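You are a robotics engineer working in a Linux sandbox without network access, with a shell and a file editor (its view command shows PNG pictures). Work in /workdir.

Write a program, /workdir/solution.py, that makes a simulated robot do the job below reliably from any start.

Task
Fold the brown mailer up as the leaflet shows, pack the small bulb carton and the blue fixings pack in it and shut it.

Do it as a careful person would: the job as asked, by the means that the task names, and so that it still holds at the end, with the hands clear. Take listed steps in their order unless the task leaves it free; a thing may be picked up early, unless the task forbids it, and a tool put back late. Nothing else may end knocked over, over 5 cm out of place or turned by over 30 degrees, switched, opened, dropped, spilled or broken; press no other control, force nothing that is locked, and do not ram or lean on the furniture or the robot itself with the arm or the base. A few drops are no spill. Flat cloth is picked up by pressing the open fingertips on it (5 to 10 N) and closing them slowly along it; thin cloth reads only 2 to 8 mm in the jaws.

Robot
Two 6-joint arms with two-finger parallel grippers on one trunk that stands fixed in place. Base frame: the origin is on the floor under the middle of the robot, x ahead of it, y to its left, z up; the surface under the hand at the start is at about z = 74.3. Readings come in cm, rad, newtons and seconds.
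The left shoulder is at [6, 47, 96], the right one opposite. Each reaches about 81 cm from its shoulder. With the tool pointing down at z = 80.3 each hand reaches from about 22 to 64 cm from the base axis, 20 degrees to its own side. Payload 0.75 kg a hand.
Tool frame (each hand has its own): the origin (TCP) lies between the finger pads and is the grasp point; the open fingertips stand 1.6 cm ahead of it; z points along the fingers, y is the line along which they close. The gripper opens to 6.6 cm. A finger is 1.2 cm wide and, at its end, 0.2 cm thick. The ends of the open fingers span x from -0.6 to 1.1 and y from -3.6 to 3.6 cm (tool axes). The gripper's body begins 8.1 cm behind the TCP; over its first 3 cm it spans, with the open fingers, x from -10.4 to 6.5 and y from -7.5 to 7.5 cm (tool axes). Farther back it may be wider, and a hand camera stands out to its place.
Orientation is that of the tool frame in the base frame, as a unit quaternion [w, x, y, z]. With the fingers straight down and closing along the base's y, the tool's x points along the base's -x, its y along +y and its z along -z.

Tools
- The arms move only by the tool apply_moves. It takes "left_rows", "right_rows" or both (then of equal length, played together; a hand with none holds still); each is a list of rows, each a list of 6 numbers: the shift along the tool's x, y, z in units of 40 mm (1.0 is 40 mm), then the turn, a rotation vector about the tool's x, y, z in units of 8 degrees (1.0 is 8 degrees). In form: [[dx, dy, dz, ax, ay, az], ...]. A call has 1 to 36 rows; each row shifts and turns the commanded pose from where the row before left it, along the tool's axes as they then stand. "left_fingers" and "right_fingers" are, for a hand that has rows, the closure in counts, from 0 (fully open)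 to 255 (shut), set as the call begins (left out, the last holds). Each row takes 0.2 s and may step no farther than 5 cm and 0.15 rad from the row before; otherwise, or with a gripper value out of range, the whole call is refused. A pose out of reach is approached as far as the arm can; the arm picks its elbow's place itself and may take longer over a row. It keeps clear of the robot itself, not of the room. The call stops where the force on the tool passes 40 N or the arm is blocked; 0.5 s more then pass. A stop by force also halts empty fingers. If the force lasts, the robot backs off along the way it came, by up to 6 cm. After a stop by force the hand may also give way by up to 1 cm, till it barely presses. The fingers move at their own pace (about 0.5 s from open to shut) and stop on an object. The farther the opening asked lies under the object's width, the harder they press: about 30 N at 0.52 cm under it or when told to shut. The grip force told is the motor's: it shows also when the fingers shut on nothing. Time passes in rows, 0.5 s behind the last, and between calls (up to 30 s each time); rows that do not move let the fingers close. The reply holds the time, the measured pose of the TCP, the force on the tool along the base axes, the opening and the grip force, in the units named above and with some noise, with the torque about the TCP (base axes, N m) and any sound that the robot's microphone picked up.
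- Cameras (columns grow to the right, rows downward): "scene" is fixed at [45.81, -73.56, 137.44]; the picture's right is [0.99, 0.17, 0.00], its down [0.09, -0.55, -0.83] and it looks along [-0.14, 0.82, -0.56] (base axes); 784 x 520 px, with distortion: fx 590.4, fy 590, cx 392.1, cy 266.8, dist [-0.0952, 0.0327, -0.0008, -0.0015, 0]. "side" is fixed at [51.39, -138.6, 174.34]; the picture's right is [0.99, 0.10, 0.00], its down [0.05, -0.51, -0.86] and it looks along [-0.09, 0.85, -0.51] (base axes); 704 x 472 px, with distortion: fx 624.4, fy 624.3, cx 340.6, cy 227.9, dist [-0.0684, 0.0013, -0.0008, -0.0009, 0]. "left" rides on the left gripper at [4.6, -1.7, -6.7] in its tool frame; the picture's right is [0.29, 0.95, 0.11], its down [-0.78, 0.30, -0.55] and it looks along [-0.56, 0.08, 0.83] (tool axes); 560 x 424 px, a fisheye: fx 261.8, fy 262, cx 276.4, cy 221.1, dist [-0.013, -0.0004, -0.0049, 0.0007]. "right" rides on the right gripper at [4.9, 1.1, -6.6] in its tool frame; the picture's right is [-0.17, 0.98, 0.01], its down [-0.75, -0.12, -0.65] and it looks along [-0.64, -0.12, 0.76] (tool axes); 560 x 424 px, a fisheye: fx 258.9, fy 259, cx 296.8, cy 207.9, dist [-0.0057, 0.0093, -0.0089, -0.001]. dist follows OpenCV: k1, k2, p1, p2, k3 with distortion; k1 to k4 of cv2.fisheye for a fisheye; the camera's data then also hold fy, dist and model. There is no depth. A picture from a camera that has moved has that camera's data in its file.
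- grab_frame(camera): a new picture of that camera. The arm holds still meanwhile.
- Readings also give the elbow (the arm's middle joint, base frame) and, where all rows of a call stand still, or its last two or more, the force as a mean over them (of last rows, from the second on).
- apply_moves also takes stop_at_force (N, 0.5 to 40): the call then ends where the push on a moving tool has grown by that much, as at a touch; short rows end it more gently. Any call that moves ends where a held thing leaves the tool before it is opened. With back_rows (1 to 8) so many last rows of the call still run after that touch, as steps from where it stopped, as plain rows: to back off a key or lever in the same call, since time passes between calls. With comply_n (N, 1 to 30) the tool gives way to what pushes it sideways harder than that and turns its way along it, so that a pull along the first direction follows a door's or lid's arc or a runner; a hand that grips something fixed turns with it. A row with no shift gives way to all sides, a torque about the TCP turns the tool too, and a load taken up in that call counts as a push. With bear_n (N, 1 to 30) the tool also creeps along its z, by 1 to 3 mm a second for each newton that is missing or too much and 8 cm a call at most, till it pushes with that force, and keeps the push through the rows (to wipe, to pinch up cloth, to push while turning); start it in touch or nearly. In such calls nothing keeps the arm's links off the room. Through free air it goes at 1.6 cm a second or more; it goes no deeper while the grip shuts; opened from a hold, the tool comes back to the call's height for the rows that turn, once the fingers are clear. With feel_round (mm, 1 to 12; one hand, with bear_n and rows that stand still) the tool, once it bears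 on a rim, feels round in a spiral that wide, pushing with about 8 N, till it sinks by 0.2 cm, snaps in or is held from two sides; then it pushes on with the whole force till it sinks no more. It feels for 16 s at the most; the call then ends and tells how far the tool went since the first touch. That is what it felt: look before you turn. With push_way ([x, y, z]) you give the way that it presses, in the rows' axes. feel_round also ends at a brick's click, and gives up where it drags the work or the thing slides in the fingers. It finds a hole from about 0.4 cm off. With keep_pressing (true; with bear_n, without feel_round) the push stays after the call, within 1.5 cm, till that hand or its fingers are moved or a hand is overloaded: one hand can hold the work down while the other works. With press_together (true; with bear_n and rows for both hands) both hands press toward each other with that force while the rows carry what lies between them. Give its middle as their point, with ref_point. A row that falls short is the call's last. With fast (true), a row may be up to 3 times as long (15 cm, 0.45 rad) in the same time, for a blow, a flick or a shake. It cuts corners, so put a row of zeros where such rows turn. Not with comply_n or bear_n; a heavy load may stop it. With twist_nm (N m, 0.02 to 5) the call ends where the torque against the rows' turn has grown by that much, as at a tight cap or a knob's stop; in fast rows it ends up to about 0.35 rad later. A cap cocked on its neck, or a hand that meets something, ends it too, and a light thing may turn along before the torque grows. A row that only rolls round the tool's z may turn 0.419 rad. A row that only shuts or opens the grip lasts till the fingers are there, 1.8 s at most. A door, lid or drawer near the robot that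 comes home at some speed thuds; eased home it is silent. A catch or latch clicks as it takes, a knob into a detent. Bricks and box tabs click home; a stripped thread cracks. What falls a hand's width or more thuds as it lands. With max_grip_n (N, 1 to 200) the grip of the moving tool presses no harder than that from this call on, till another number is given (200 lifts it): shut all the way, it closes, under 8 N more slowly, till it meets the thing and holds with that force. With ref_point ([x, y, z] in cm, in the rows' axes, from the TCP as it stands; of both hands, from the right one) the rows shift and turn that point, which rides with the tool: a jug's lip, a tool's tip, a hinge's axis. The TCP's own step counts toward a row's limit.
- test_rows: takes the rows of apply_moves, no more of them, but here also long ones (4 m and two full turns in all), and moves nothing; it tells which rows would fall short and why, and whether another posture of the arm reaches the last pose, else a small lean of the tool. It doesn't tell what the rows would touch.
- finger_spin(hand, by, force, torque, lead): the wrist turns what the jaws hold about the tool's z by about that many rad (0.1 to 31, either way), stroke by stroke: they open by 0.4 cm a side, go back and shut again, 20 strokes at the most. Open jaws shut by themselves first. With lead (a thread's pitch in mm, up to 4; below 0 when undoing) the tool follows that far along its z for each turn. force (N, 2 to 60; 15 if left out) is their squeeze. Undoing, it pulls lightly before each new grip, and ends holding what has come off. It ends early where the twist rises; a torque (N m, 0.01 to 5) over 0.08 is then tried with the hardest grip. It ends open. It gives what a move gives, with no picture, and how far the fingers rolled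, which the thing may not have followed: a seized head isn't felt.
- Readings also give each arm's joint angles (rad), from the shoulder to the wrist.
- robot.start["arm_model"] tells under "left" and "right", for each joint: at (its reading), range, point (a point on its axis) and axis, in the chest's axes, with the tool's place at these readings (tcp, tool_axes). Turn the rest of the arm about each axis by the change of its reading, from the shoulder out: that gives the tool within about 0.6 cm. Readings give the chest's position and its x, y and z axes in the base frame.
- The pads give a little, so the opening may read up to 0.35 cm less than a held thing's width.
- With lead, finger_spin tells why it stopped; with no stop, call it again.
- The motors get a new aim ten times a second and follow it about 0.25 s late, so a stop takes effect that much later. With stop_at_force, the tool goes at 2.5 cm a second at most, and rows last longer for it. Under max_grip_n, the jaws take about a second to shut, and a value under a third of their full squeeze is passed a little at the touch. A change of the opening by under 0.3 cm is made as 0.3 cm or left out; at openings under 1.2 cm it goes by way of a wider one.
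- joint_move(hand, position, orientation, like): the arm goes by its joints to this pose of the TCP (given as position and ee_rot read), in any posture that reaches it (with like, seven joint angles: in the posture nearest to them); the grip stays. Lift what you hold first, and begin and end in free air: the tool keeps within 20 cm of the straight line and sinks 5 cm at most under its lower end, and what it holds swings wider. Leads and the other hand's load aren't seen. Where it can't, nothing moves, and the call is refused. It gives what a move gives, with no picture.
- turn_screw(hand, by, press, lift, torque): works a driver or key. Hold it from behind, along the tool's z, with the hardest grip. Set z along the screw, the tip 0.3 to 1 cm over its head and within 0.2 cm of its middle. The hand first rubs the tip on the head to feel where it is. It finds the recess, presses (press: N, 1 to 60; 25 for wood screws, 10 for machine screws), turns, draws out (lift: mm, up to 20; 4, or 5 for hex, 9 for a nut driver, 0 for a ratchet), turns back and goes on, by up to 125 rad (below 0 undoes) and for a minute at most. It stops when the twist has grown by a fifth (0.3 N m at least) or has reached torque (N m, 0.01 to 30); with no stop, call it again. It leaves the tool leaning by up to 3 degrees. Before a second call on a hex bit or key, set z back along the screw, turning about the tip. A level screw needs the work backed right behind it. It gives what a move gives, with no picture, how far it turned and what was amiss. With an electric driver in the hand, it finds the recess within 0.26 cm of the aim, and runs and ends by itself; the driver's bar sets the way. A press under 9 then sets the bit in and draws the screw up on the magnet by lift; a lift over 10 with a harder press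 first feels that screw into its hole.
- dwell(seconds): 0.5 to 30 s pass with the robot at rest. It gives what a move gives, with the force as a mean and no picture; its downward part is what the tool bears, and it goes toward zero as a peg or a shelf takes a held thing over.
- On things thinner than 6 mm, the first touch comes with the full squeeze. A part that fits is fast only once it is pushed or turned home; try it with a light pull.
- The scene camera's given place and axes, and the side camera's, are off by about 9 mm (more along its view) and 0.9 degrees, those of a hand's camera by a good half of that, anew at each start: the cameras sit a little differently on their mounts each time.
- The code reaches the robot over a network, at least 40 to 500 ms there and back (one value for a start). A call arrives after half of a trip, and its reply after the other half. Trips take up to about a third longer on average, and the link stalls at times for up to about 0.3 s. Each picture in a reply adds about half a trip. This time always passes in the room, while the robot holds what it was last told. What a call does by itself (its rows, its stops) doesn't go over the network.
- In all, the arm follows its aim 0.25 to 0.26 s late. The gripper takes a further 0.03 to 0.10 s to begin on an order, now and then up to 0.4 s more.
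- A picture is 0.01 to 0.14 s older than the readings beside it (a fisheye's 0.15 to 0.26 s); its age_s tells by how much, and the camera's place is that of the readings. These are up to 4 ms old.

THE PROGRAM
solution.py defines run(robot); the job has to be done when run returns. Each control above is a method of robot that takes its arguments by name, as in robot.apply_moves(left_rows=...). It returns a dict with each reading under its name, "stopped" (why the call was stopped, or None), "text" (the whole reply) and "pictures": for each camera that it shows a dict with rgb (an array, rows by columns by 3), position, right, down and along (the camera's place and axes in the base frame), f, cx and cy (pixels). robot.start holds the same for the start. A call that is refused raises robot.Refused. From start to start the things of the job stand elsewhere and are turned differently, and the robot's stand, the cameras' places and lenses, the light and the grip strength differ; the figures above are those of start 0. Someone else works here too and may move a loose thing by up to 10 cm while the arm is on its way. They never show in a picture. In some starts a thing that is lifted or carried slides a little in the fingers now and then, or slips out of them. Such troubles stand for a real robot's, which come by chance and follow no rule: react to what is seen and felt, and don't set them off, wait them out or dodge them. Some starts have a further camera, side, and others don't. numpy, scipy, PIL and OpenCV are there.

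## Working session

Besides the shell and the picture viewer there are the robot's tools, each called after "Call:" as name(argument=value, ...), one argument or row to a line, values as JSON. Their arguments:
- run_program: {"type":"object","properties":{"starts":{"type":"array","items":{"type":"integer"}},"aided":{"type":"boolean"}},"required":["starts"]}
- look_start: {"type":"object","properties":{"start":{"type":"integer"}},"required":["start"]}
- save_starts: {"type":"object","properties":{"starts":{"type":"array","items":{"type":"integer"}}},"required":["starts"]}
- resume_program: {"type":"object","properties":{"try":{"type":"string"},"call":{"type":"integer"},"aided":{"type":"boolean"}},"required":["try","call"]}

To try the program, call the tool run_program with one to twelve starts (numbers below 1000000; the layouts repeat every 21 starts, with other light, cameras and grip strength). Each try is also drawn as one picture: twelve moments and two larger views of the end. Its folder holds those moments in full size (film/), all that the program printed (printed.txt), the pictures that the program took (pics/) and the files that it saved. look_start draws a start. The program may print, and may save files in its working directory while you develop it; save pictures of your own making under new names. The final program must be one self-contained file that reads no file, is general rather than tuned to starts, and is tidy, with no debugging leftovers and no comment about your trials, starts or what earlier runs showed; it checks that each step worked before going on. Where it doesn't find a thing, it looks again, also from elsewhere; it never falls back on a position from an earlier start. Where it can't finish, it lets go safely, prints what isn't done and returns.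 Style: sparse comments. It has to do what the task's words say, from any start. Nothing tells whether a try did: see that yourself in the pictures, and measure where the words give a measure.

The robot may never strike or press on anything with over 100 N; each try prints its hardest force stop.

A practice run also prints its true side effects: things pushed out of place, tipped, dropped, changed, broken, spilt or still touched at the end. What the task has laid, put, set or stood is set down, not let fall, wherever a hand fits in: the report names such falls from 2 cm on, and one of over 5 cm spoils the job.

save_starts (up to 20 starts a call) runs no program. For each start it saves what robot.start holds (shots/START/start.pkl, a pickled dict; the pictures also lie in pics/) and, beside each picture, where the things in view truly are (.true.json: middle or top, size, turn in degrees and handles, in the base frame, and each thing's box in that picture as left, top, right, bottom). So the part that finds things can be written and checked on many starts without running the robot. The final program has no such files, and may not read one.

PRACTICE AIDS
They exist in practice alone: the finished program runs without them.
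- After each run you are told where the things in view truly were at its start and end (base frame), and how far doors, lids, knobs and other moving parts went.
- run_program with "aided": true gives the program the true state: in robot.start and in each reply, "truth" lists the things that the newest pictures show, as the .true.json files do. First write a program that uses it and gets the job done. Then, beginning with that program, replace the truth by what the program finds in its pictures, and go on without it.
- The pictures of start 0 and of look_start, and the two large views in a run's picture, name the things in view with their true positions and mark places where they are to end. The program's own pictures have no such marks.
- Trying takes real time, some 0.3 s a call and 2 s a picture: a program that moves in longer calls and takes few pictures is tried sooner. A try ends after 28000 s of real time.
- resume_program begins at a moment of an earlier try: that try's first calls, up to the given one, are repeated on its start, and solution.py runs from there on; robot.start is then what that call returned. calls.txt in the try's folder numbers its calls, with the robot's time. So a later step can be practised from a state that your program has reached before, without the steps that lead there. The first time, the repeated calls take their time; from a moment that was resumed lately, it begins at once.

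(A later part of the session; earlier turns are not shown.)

Call:
run_program(
  starts=[1,5,13,11],
  aided=true,
)

```text
start 1: the program ran to its end; ended at 1322 s after 623 calls; force stops 0; side effects: none; picture: runs/056_start1/film.png
truly, at the start (base frame, cm): brown mailer middle [33.2, -7.7, 74.0], turned -118.0 degrees; small bulb carton middle [37.5, 26.9, 75.4], turned -104.0 degrees; brown mailer inside top [33.6, -7.9, 74.2], turned -118.0 degrees; blue fixings pack middle [33.0, -37.2, 74.8], turned -67.0 degrees; brown mailer left front ear middle [31.3, 6.2, 74.0], turned to -0.0 degrees (shut 90.0, open 0.0); brown mailer left wall top middle [40.4, 6.0, 74.0], turned to 0.0 degrees (shut 90.0, open 0.0); brown mailer left inner wall middle [41.9, 8.8, 74.0], turned to 0.0 degrees (shut 90.0, open 0.0); brown mailer left outer wall middle [38.9, 3.1, 74.0], turned to -0.0 degrees (shut 90.0, open 0.0); brown mailer front wall middle [25.9, -3.8, 74.0], turned to 0.0 degrees (shut 90.0, open 0.0); brown mailer left back ear middle [45.7, -1.5, 74.0], turned to 0.0 degrees (shut 90.0, open 0.0); brown mailer right back ear middle [35.1, -21.5, 74.0], turned to 0.0 degrees (shut 90.0, open 0.0); brown mailer right lid wing middle [43.0, -24.5, 74.0], turned to 0.0 degrees (shut 90.0, open 0.0); brown mailer right outer wall middle [27.5, -18.5, 74.0], turned to -0.0 degrees (shut 90.0, open 0.0); brown mailer right wall top middle [26.0, -21.4, 74.0], turned to 0.0 degrees (shut 90.0, open 0.0); brown mailer right inner wall middle [24.5, -24.2, 74.0], turned to 0.0 degrees (shut 90.0, open 0.0); brown mailer back wall middle [40.6, -11.6, 74.0], turned to -0.0 degrees (shut 90.0, open 0.0)
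truly, at the end (base frame, cm): brown mailer middle [35.2, -0.1, 74.0], turned -85.0 degrees; small bulb carton middle [35.4, 4.1, 75.7], turned -175.0 degrees; brown mailer inside top [35.6, -0.1, 74.2], turned -85.0 degrees; blue fixings pack middle [36.0, -3.7, 75.1], turned -176.0 degrees; brown mailer right wall top middle [36.0, -9.1, 79.9], turned to 80.1 degrees (shut 90.0, open 0.0); brown mailer left wall top middle [34.4, 8.9, 79.9], turned to 85.6 degrees (shut 90.0, open 0.0); brown mailer right outer wall middle [36.1, -9.4, 76.9], turned to 89.6 degrees (shut 90.0, open 0.0); brown mailer right inner wall middle [36.0, -8.7, 77.1], turned to 99.1 degrees (shut 90.0, open 0.0); brown mailer right lid wing middle [36.0, -8.1, 77.5], turned to 96.5 degrees (shut 90.0, open 0.0); brown mailer right back ear middle [39.0, -8.8, 76.7], turned to 89.5 degrees (shut 90.0, open 0.0); brown mailer left back ear middle [37.3, 9.1, 76.7], turned to 89.5 degrees (shut 90.0, open 0.0); brown mailer left outer wall middle [34.3, 9.2, 76.9], turned to 89.5 degrees (shut 90.0, open 0.0); brown mailer right front ear middle [33.0, -9.4, 76.8], turned to 89.5 degrees (shut 90.0, open 0.0); brown mailer left lid wing middle [34.5, 7.9, 77.5], turned to 94.1 degrees (shut 90.0, open 0.0); brown mailer left inner wall middle [34.4, 8.5, 77.0], turned to 93.7 degrees (shut 90.0, open 0.0); brown mailer left front ear middle [31.3, 8.6, 76.8], turned to 89.5 degrees (shut 90.0, open 0.0)
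truly, parts that move: brown mailer left front ear turns from 90 (shut) to 0 (open) degrees: -0 at the start, -30.4 to 156.4 on the way, 89.5 at the end; brown mailer left wall top turns from 90 (shut) to 0 (open) degrees: 0 at the start, -0.4 to 99.1 on the way, 85.6 at the end; brown mailer left inner wall turns from 90 (shut) to 0 (open) degrees: 0 at the start, 0 to 108.4 on the way, 93.7 at the end; brown mailer left outer wall turns from 90 (shut) to 0 (open) degrees: -0 at the start, -0.1 to 90.4 on the way, 89.5 at the end; brown mailer front wall turns from 90 (shut) to 0 (open) degrees: 0 at the start, 0 to 149.1 on the way, 89.1 at the end; brown mailer left back ear turns from 90 (shut) to 0 (open) degrees: 0 at the start, -27.8 to 157.7 on the way, 89.5 at the end; brown mailer right back ear turns from 90 (shut) to 0 (open) degrees: 0 at the start, -27.8 to 150.8 on the way, 89.5 at the end; brown mailer right lid wing turns from 90 (shut) to 0 (open) degrees: 0 at the start, 0 to 164.8 on the way, 96.5 at the end

start 5: the program ran to its end; ended at 1370 s after 706 calls; force stops 0; side effects: none; picture: runs/056_start5/film.png
truly, at the start (base frame, cm): brown mailer middle [34.5, -4.0, 73.8], turned -64.0 degrees; small bulb carton middle [33.3, -27.8, 75.1], turned -94.0 degrees; brown mailer inside top [34.8, -3.9, 73.9], turned -64.0 degrees; blue fixings pack middle [31.2, 33.7, 74.5], turned -89.0 degrees; brown mailer left wall top middle [27.6, 9.8, 73.8], turned to 0.0 degrees (shut 90.0, open 0.0); brown mailer left back ear middle [36.7, 9.8, 73.8], turned to 0.0 degrees (shut 90.0, open 0.0); brown mailer left inner wall middle [26.2, 12.7, 73.8], turned to 0.0 degrees (shut 90.0, open 0.0); brown mailer left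 outer wall middle [29.0, 6.9, 73.8], turned to -0.0 degrees (shut 90.0, open 0.0); brown mailer left lid wing middle [44.6, 12.5, 73.8], turned to 0.0 degrees (shut 90.0, open 0.0); brown mailer right inner wall middle [42.7, -20.8, 73.8], turned to 0.0 degrees (shut 90.0, open 0.0); brown mailer right wall top middle [41.3, -17.9, 73.8], turned to 0.0 degrees (shut 90.0, open 0.0); brown mailer left front ear middle [22.1, 2.5, 73.8], turned to -0.0 degrees (shut 90.0, open 0.0); brown mailer right outer wall middle [39.9, -15.0, 73.8], turned to -0.0 degrees (shut 90.0, open 0.0); brown mailer right front ear middle [32.2, -17.8, 73.8], turned to -0.0 degrees (shut 90.0, open 0.0); brown mailer back wall middle [41.9, -0.3, 73.8], turned to -0.0 degrees (shut 90.0, open 0.0); brown mailer right back ear middle [46.8, -10.6, 73.8], turned to 0.0 degrees (shut 90.0, open 0.0)
truly, at the end (base frame, cm): brown mailer middle [35.4, 0.5, 73.8], turned -87.0 degrees; small bulb carton middle [36.2, -3.9, 75.4], turned 2.0 degrees; brown mailer inside top [35.8, 0.5, 73.9], turned -87.0 degrees; blue fixings pack middle [36.0, 4.3, 74.8], turned -179.0 degrees; brown mailer right wall top middle [35.8, -8.5, 79.6], turned to 80.6 degrees (shut 90.0, open 0.0); brown mailer left wall top middle [35.0, 9.5, 79.6], turned to 85.1 degrees (shut 90.0, open 0.0); brown mailer right outer wall middle [35.8, -8.8, 76.7], turned to 89.6 degrees (shut 90.0, open 0.0); brown mailer right inner wall middle [35.8, -8.1, 76.8], turned to 98.6 degrees (shut 90.0, open 0.0); brown mailer right back ear middle [38.7, -8.4, 76.5], turned to 89.5 degrees (shut 90.0, open 0.0); brown mailer right lid wing middle [35.8, -7.4, 77.2], turned to 98.4 degrees (shut 90.0, open 0.0); brown mailer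 left outer wall middle [34.9, 9.8, 76.7], turned to 89.5 degrees (shut 90.0, open 0.0); brown mailer left back ear middle [37.9, 9.6, 76.5], turned to 89.5 degrees (shut 90.0, open 0.0); brown mailer right front ear middle [32.7, -8.6, 76.6], turned to 89.5 degrees (shut 90.0, open 0.0); brown mailer left inner wall middle [35.0, 9.1, 76.8], turned to 94.2 degrees (shut 90.0, open 0.0); brown mailer left lid wing middle [35.1, 8.5, 77.2], turned to 95.6 degrees (shut 90.0, open 0.0); brown mailer left front ear middle [31.9, 9.4, 76.6], turned to 89.5 degrees (shut 90.0, open 0.0)
truly, parts that move: brown mailer left wall top turns from 90 (shut) to 0 (open) degrees: 0 at the start, -0.8 to 99.1 on the way, 85.1 at the end; brown mailer left back ear turns from 90 (shut) to 0 (open) degrees: 0 at the start, -28.2 to 151.6 on the way, 89.5 at the end; brown mailer left inner wall turns from 90 (shut) to 0 (open) degrees: 0 at the start, 0 to 109.4 on the way, 94.2 at the end; brown mailer left outer wall turns from 90 (shut) to 0 (open) degrees: -0 at the start, -0 to 90.5 on the way, 89.5 at the end; brown mailer left lid wing turns from 90 (shut) to 0 (open) degrees: 0 at the start, 0 to 164 on the way, 95.6 at the end; brown mailer right inner wall turns from 90 (shut) to 0 (open) degrees: 0 at the start, 0 to 106.7 on the way, 98.6 at the end; brown mailer right wall top turns from 90 (shut) to 0 (open) degrees: 0 at the start, -0.1 to 99.3 on the way, 80.6 at the end; brown mailer left front ear turns from 90 (shut) to 0 (open) degrees: -0 at the start, -36.1 to 157.7 on the way, 89.5 at the end

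start 13: the program ran to its end; ended at 495 s after 286 calls; force stops 0; side effects: spares box is still touched; spares box flap is still touched; picture: runs/056_start13/film.png
truly, at the start (base frame, cm): brown mailer middle [40.1, -15.9, 73.7], turned -113.0 degrees; small bulb carton middle [39.7, -43.0, 75.1], turned -37.0 degrees; brown mailer inside top [40.4, -16.0, 73.8], turned -113.0 degrees; blue fixings pack middle [41.2, 19.9, 74.4], turned -65.0 degrees; brown mailer right outer wall middle [35.3, -27.1, 73.7], turned to -0.0 degrees (shut 90.0, open 0.0); brown mailer right wall top middle [34.0, -30.1, 73.7], turned to 0.0 degrees (shut 90.0, open 0.0); brown mailer right front ear middle [28.1, -23.1, 73.7], turned to -0.0 degrees (shut 90.0, open 0.0); brown mailer left front ear middle [37.0, -2.2, 73.7], turned to -0.0 degrees (shut 90.0, open 0.0); brown mailer right inner wall middle [32.8, -33.0, 73.7], turned to 0.0 degrees (shut 90.0, open 0.0); brown mailer right back ear middle [43.1, -29.5, 73.7], turned to 0.0 degrees (shut 90.0, open 0.0); brown mailer front wall middle [32.5, -12.6, 73.7], turned to 0.0 degrees (shut 90.0, open 0.0); brown mailer back wall middle [47.7, -19.1, 73.7], turned to -0.0 degrees (shut 90.0, open 0.0); brown mailer left outer wall middle [44.9, -4.6, 73.7], turned to -0.0 degrees (shut 90.0, open 0.0); brown mailer left wall top middle [46.1, -1.6, 73.7], turned to 0.0 degrees (shut 90.0, open 0.0); brown mailer left inner wall middle [47.4, 1.3, 73.7], turned to 0.0 degrees (shut 90.0, open 0.0); brown mailer right lid wing middle [51.2, -31.8, 73.7], turned to 0.0 degrees (shut 90.0, open 0.0)
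truly, at the end (base frame, cm): brown mailer middle [52.4, -18.7, 102.7], turned -90.0 degrees; small bulb carton middle [39.7, -43.0, 75.1], turned -37.0 degrees; brown mailer inside top [52.6, -18.9, 103.0], turned -90.0 degrees; blue fixings pack middle [28.5, 32.7, 74.4], turned -65.0 degrees; brown mailer right front ear middle [46.1, -26.7, 93.1], turned to 1.1 degrees (shut 90.0, open 0.0); brown mailer front wall middle [46.0, -16.4, 98.0], turned to 9.7 degrees (shut 90.0, open 0.0); brown mailer right outer wall middle [52.4, -29.7, 97.4], turned to 0.8 degrees (shut 90.0, open 0.0); brown mailer right wall top middle [52.4, -32.6, 96.0], turned to 0.3 degrees (shut 90.0, open 0.0); brown mailer back wall middle [54.9, -21.4, 108.3], turned to 77.4 degrees (shut 90.0, open 0.0); brown mailer right back ear middle [55.4, -31.6, 103.5], turned to -13.1 degrees (shut 90.0, open 0.0); brown mailer right inner wall middle [52.0, -35.6, 95.0], turned to 10.9 degrees (shut 90.0, open 0.0); brown mailer right lid wing middle [50.7, -33.8, 110.1], turned to 1.3 degrees (shut 90.0, open 0.0); brown mailer lid middle [50.8, -24.5, 114.6], turned to -0.5 degrees (shut 90.0, open 0.0); brown mailer left front ear middle [46.1, -6.2, 103.0], turned to 0.4 degrees (shut 90.0, open 0.0); brown mailer left outer wall middle [52.4, -7.7, 108.1], turned to 0.5 degrees (shut 90.0, open 0.0); brown mailer left back ear middle [55.1, -11.2, 113.2], turned to -5.3 degrees (shut 90.0, open 0.0)
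truly, parts that move: brown mailer right outer wall turns from 90 (shut) to 0 (open) degrees: -0 at the start, -0 to 4.9 on the way, 0.8 at the end; brown mailer right wall top turns from 90 (shut) to 0 (open) degrees: 0 at the start, -0.2 to 0.3 on the way, 0.3 at the end; brown mailer right front ear turns from 90 (shut) to 0 (open) degrees: -0 at the start, -0 to 4.6 on the way, 1.1 at the end; brown mailer left front ear turns from 90 (shut) to 0 (open) degrees: -0 at the start, -0 to 0.4 on the way, 0.4 at the end; brown mailer right inner wall turns from 90 (shut) to 0 (open) degrees: 0 at the start, 0 to 29 on the way, 10.9 at the end; brown mailer right back ear turns from 90 (shut) to 0 (open) degrees: 0 at the start, -27.8 to 4.4 on the way, -13.1 at the end; brown mailer front wall turns from 90 (shut) to 0 (open) degrees: 0 at the start, 0 to 25.5 on the way, 9.7 at the end; brown mailer back wall turns from 90 (shut) to 0 (open) degrees: -0 at the start, -0 to 147.8 on the way, 77.4 at the end

start 11: the program ran to its end; ended at 331 s after 196 calls; force stops 0; side effects: none; picture: runs/056_start11/film.png
truly, at the start (base frame, cm): brown mailer middle [30.1, -8.8, 73.3], turned -118.0 degrees; small bulb carton middle [27.6, -40.5, 74.7], turned -124.0 degrees; brown mailer inside top [30.4, -9.0, 73.4], turned -118.0 degrees; blue fixings pack middle [28.1, 16.6, 74.0], turned -138.0 degrees; brown mailer left outer wall middle [35.8, 2.0, 73.3], turned to -0.0 degrees (shut 90.0, open 0.0); brown mailer left wall top middle [37.4, 4.9, 73.3], turned to 0.0 degrees (shut 90.0, open 0.0); brown mailer left inner wall middle [38.9, 7.7, 73.3], turned to 0.0 degrees (shut 90.0, open 0.0); brown mailer left front ear middle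 [28.2, 5.1, 73.3], turned to -0.0 degrees (shut 90.0, open 0.0); brown mailer left back ear middle [42.6, -2.6, 73.3], turned to 0.0 degrees (shut 90.0, open 0.0); brown mailer front wall middle [22.8, -4.9, 73.3], turned to 0.0 degrees (shut 90.0, open 0.0); brown mailer back wall middle [37.4, -12.7, 73.3], turned to -0.0 degrees (shut 90.0, open 0.0); brown mailer left lid wing middle [49.5, -7.5, 73.3], turned to 0.0 degrees (shut 90.0, open 0.0); brown mailer lid middle [44.6, -16.6, 73.3], turned to -0.0 degrees (shut 90.0, open 0.0); brown mailer right outer wall middle [24.3, -19.6, 73.3], turned to -0.0 degrees (shut 90.0, open 0.0); brown mailer right front ear middle [17.5, -15.0, 73.3], turned to -0.0 degrees (shut 90.0, open 0.0); brown mailer right back ear middle [31.9, -22.7, 73.3], turned to 0.0 degrees (shut 90.0, open 0.0)
truly, at the end (base frame, cm): brown mailer middle [28.1, 0.2, 73.3], turned -93.0 degrees; small bulb carton middle [27.6, -40.5, 74.7], turned -124.0 degrees; brown mailer inside top [28.5, 0.2, 73.5], turned -93.0 degrees; blue fixings pack middle [27.8, 32.8, 74.0], turned -138.0 degrees; brown mailer left inner wall middle [29.0, 18.8, 73.7], turned to 9.7 degrees (shut 90.0, open 0.0); brown mailer right inner wall middle [27.2, -18.4, 73.8], turned to 10.7 degrees (shut 90.0, open 0.0); brown mailer left wall top middle [28.8, 15.7, 73.3], turned to -1.1 degrees (shut 90.0, open 0.0); brown mailer right wall top middle [27.3, -15.3, 73.3], turned to -0.0 degrees (shut 90.0, open 0.0); brown mailer left outer wall middle [28.7, 12.4, 73.3], turned to 0.1 degrees (shut 90.0, open 0.0); brown mailer left back ear middle [36.8, 11.1, 73.9], turned to 14.8 degrees (shut 90.0, open 0.0); brown mailer right back ear middle [35.7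, -11.6, 73.3], turned to 0.2 degrees (shut 90.0, open 0.0); brown mailer right outer wall middle [27.5, -12.0, 73.3], turned to 0.0 degrees (shut 90.0, open 0.0); brown mailer left front ear middle [20.5, 11.9, 73.3], turned to 0.1 degrees (shut 90.0, open 0.0); brown mailer right lid wing middle [44.1, -10.9, 73.3], turned to 0.2 degrees (shut 90.0, open 0.0); brown mailer right front ear middle [19.4, -10.8, 73.3], turned to 0.8 degrees (shut 90.0, open 0.0); brown mailer left lid wing middle [45.1, 9.7, 73.3], turned to 0.2 degrees (shut 90.0, open 0.0)
truly, parts that move: brown mailer left outer wall turns from 90 (shut) to 0 (open) degrees: -0 at the start, -0 to 0.1 on the way, 0.1 at the end; brown mailer left wall top turns from 90 (shut) to 0 (open) degrees: 0 at the start, -2.2 to 0.1 on the way, -1.1 at the end; brown mailer left inner wall turns from 90 (shut) to 0 (open) degrees: 0 at the start, 0 to 29 on the way, 9.7 at the end; brown mailer left front ear turns from 90 (shut) to 0 (open) degrees: -0 at the start, -0 to 0.1 on the way, 0.1 at the end; brown mailer left back ear turns from 90 (shut) to 0 (open) degrees: 0 at the start, 0 to 34.4 on the way, 14.8 at the end; brown mailer front wall turns from 90 (shut) to 0 (open) degrees: 0 at the start, 0 to 0 on the way, 0 at the end; brown mailer back wall turns from 90 (shut) to 0 (open) degrees: -0 at the start, -0 to 0.1 on the way, -0 at the end; brown mailer left lid wing turns from 90 (shut) to 0 (open) degrees: 0 at the start, -0.1 to 0.2 on the way, 0.2 at the end
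```

```bash
cd /workdir && dev/o
```

```text
== runs/056_start1
cal True [ 0. 0.4 -0. ]|36 rton38,27|36 pack32,-37|38 rton38,27|49 rton29,33|56 make_room|75 place|95 pry li9|112 pry ri11|130 pry lbe13|158 lift_back B44|177 bend B89|199 place|216 pry F12|234 bend F89|255 place|272 bend rbe93/90|285 bend rfe93|298 fold_sides|313 bend lbe93/90|326 bend lfe95|340 bend B89|353 raise_side lo39|! 368 [lock_side] click, click|377 lock_side lo88 lt70/80|390 fold_sides|403 raise_side ro42|! 415 [lock_side] left|! 419 [lock_side] click, click|429 lock_side li100/95 ro87/90 rt72/80|442 fold_sides lt79/86|444 rton29,33|460 rton36,4|467 pack|469 pack32,-37|485 pack36,-4|492 pack|502 shut_box|515 fold_tuck T57/54|528 shut_box share[79]|! 536 [fold_wing] left|544 fold_wing rw82/97|554 shut_box|565 shut_box|581 fold_wing lw78/94|591 shut_box|623 shut_lid L86/91|The mailer is folded, packed and shut.
== runs/056_start11
cal True [ 0.4 0.1 -0. ]|36 rton28,-41|36 pack29,17|38 pack29,17|49 pack28,33|56 make_room|75 place|94 place|121 pry share[62, 93, 93] moved -1.3,-3.2,-3 li8|141 pry ri10|159 pry lbe13|! 161 [travel] right hand OOR: row 10 (row 10: the arm would meet the robots body; short by 0.6 cm and 0.017 rad)|170 until B1|! 172 [travel] right hand OOR: row 11 (row 11: the arm would meet the robots body; short by 2.1 cm and 0.052 rad)|181 until B1|! 183 [travel] right hand OOR: row 11 (row 11: the arm would meet the robots body; short by 2.1 cm and 0.052 rad)|192 until B1|Stopped: the back panel does not stay folded. Not done: raising the front and back walls, folding the side walls, packing the bulb carton, packing the fixings pack, shutting the lid.
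== runs/056_start13
cal True [0. 0.4 0. ]|36 rton39,-43|36 pack41,20|38 pack41,20|49 pack29,33|56 make_room|75 place moved 1.5,0.9,-5|94 place|114 pry li10|132 pry ri9|151 pry lbe13/15|181 lift_back B43|200 bend B89 rfe7/1|222 place moved -1.4,0.1,5|241 place|Stopped: the mailer is no longer recognised. Not done: raising the front and back walls, folding the side walls, packing the bulb carton, packing the fixings pack, shutting the lid.
== runs/056_start5
cal True [ 0.4 -0.2 0. ]|36 rton34,-28|36 pack32,33|38 rton34,-28|48 rton29,-29|50 pack32,33|62 pack28,34|70 make_room|89 place|109 pry li10|127 pry ri10|145 pry lbe13|172 lift_back B43|191 bend B89|213 place|231 pry F13|251 bend share[78] moved 6.6,-0.5,23 F32|266 bend share[76] F98/90 lfe0/-18 li10/4 rfe1/-18|289 place moved 1.0,-0.4,5|308 place|325 bend rbe95/90|338 bend rfe91|351 fold_sides|364 bend lbe93/90|377 bend lfe97/94|390 bend B88|405 raise_side lo40|! 420 [lock_side] click, click|429 lock_side lo88|442 fold_sides|456 raise_side ro40|! 471 [lock_side] click, click|480 lock_side lt80/85 ro89 rt71/80|492 fold_sides li100/94|494 rton29,-29|509 rton37,-4 err [-1.4 0.6 -0.5]|516 pack|518 pack28,34|533 pack36,4|540 pack|550 shut_box|563 fold_tuck T55|582 shut_box share[50, 85, 87] lo96/90|603 fold_wing share[60, 78, 79] rw21/95|624 fold_wing share[60, 81, 83] rw77/98|634 shut_box|644 shut_box|! 652 [fold_wing] left|660 fold_wing lw76/96|671 shut_box|706 shut_lid moved -0.8,-0.3,5 L86/91|The mailer is folded, packed and shut.
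```

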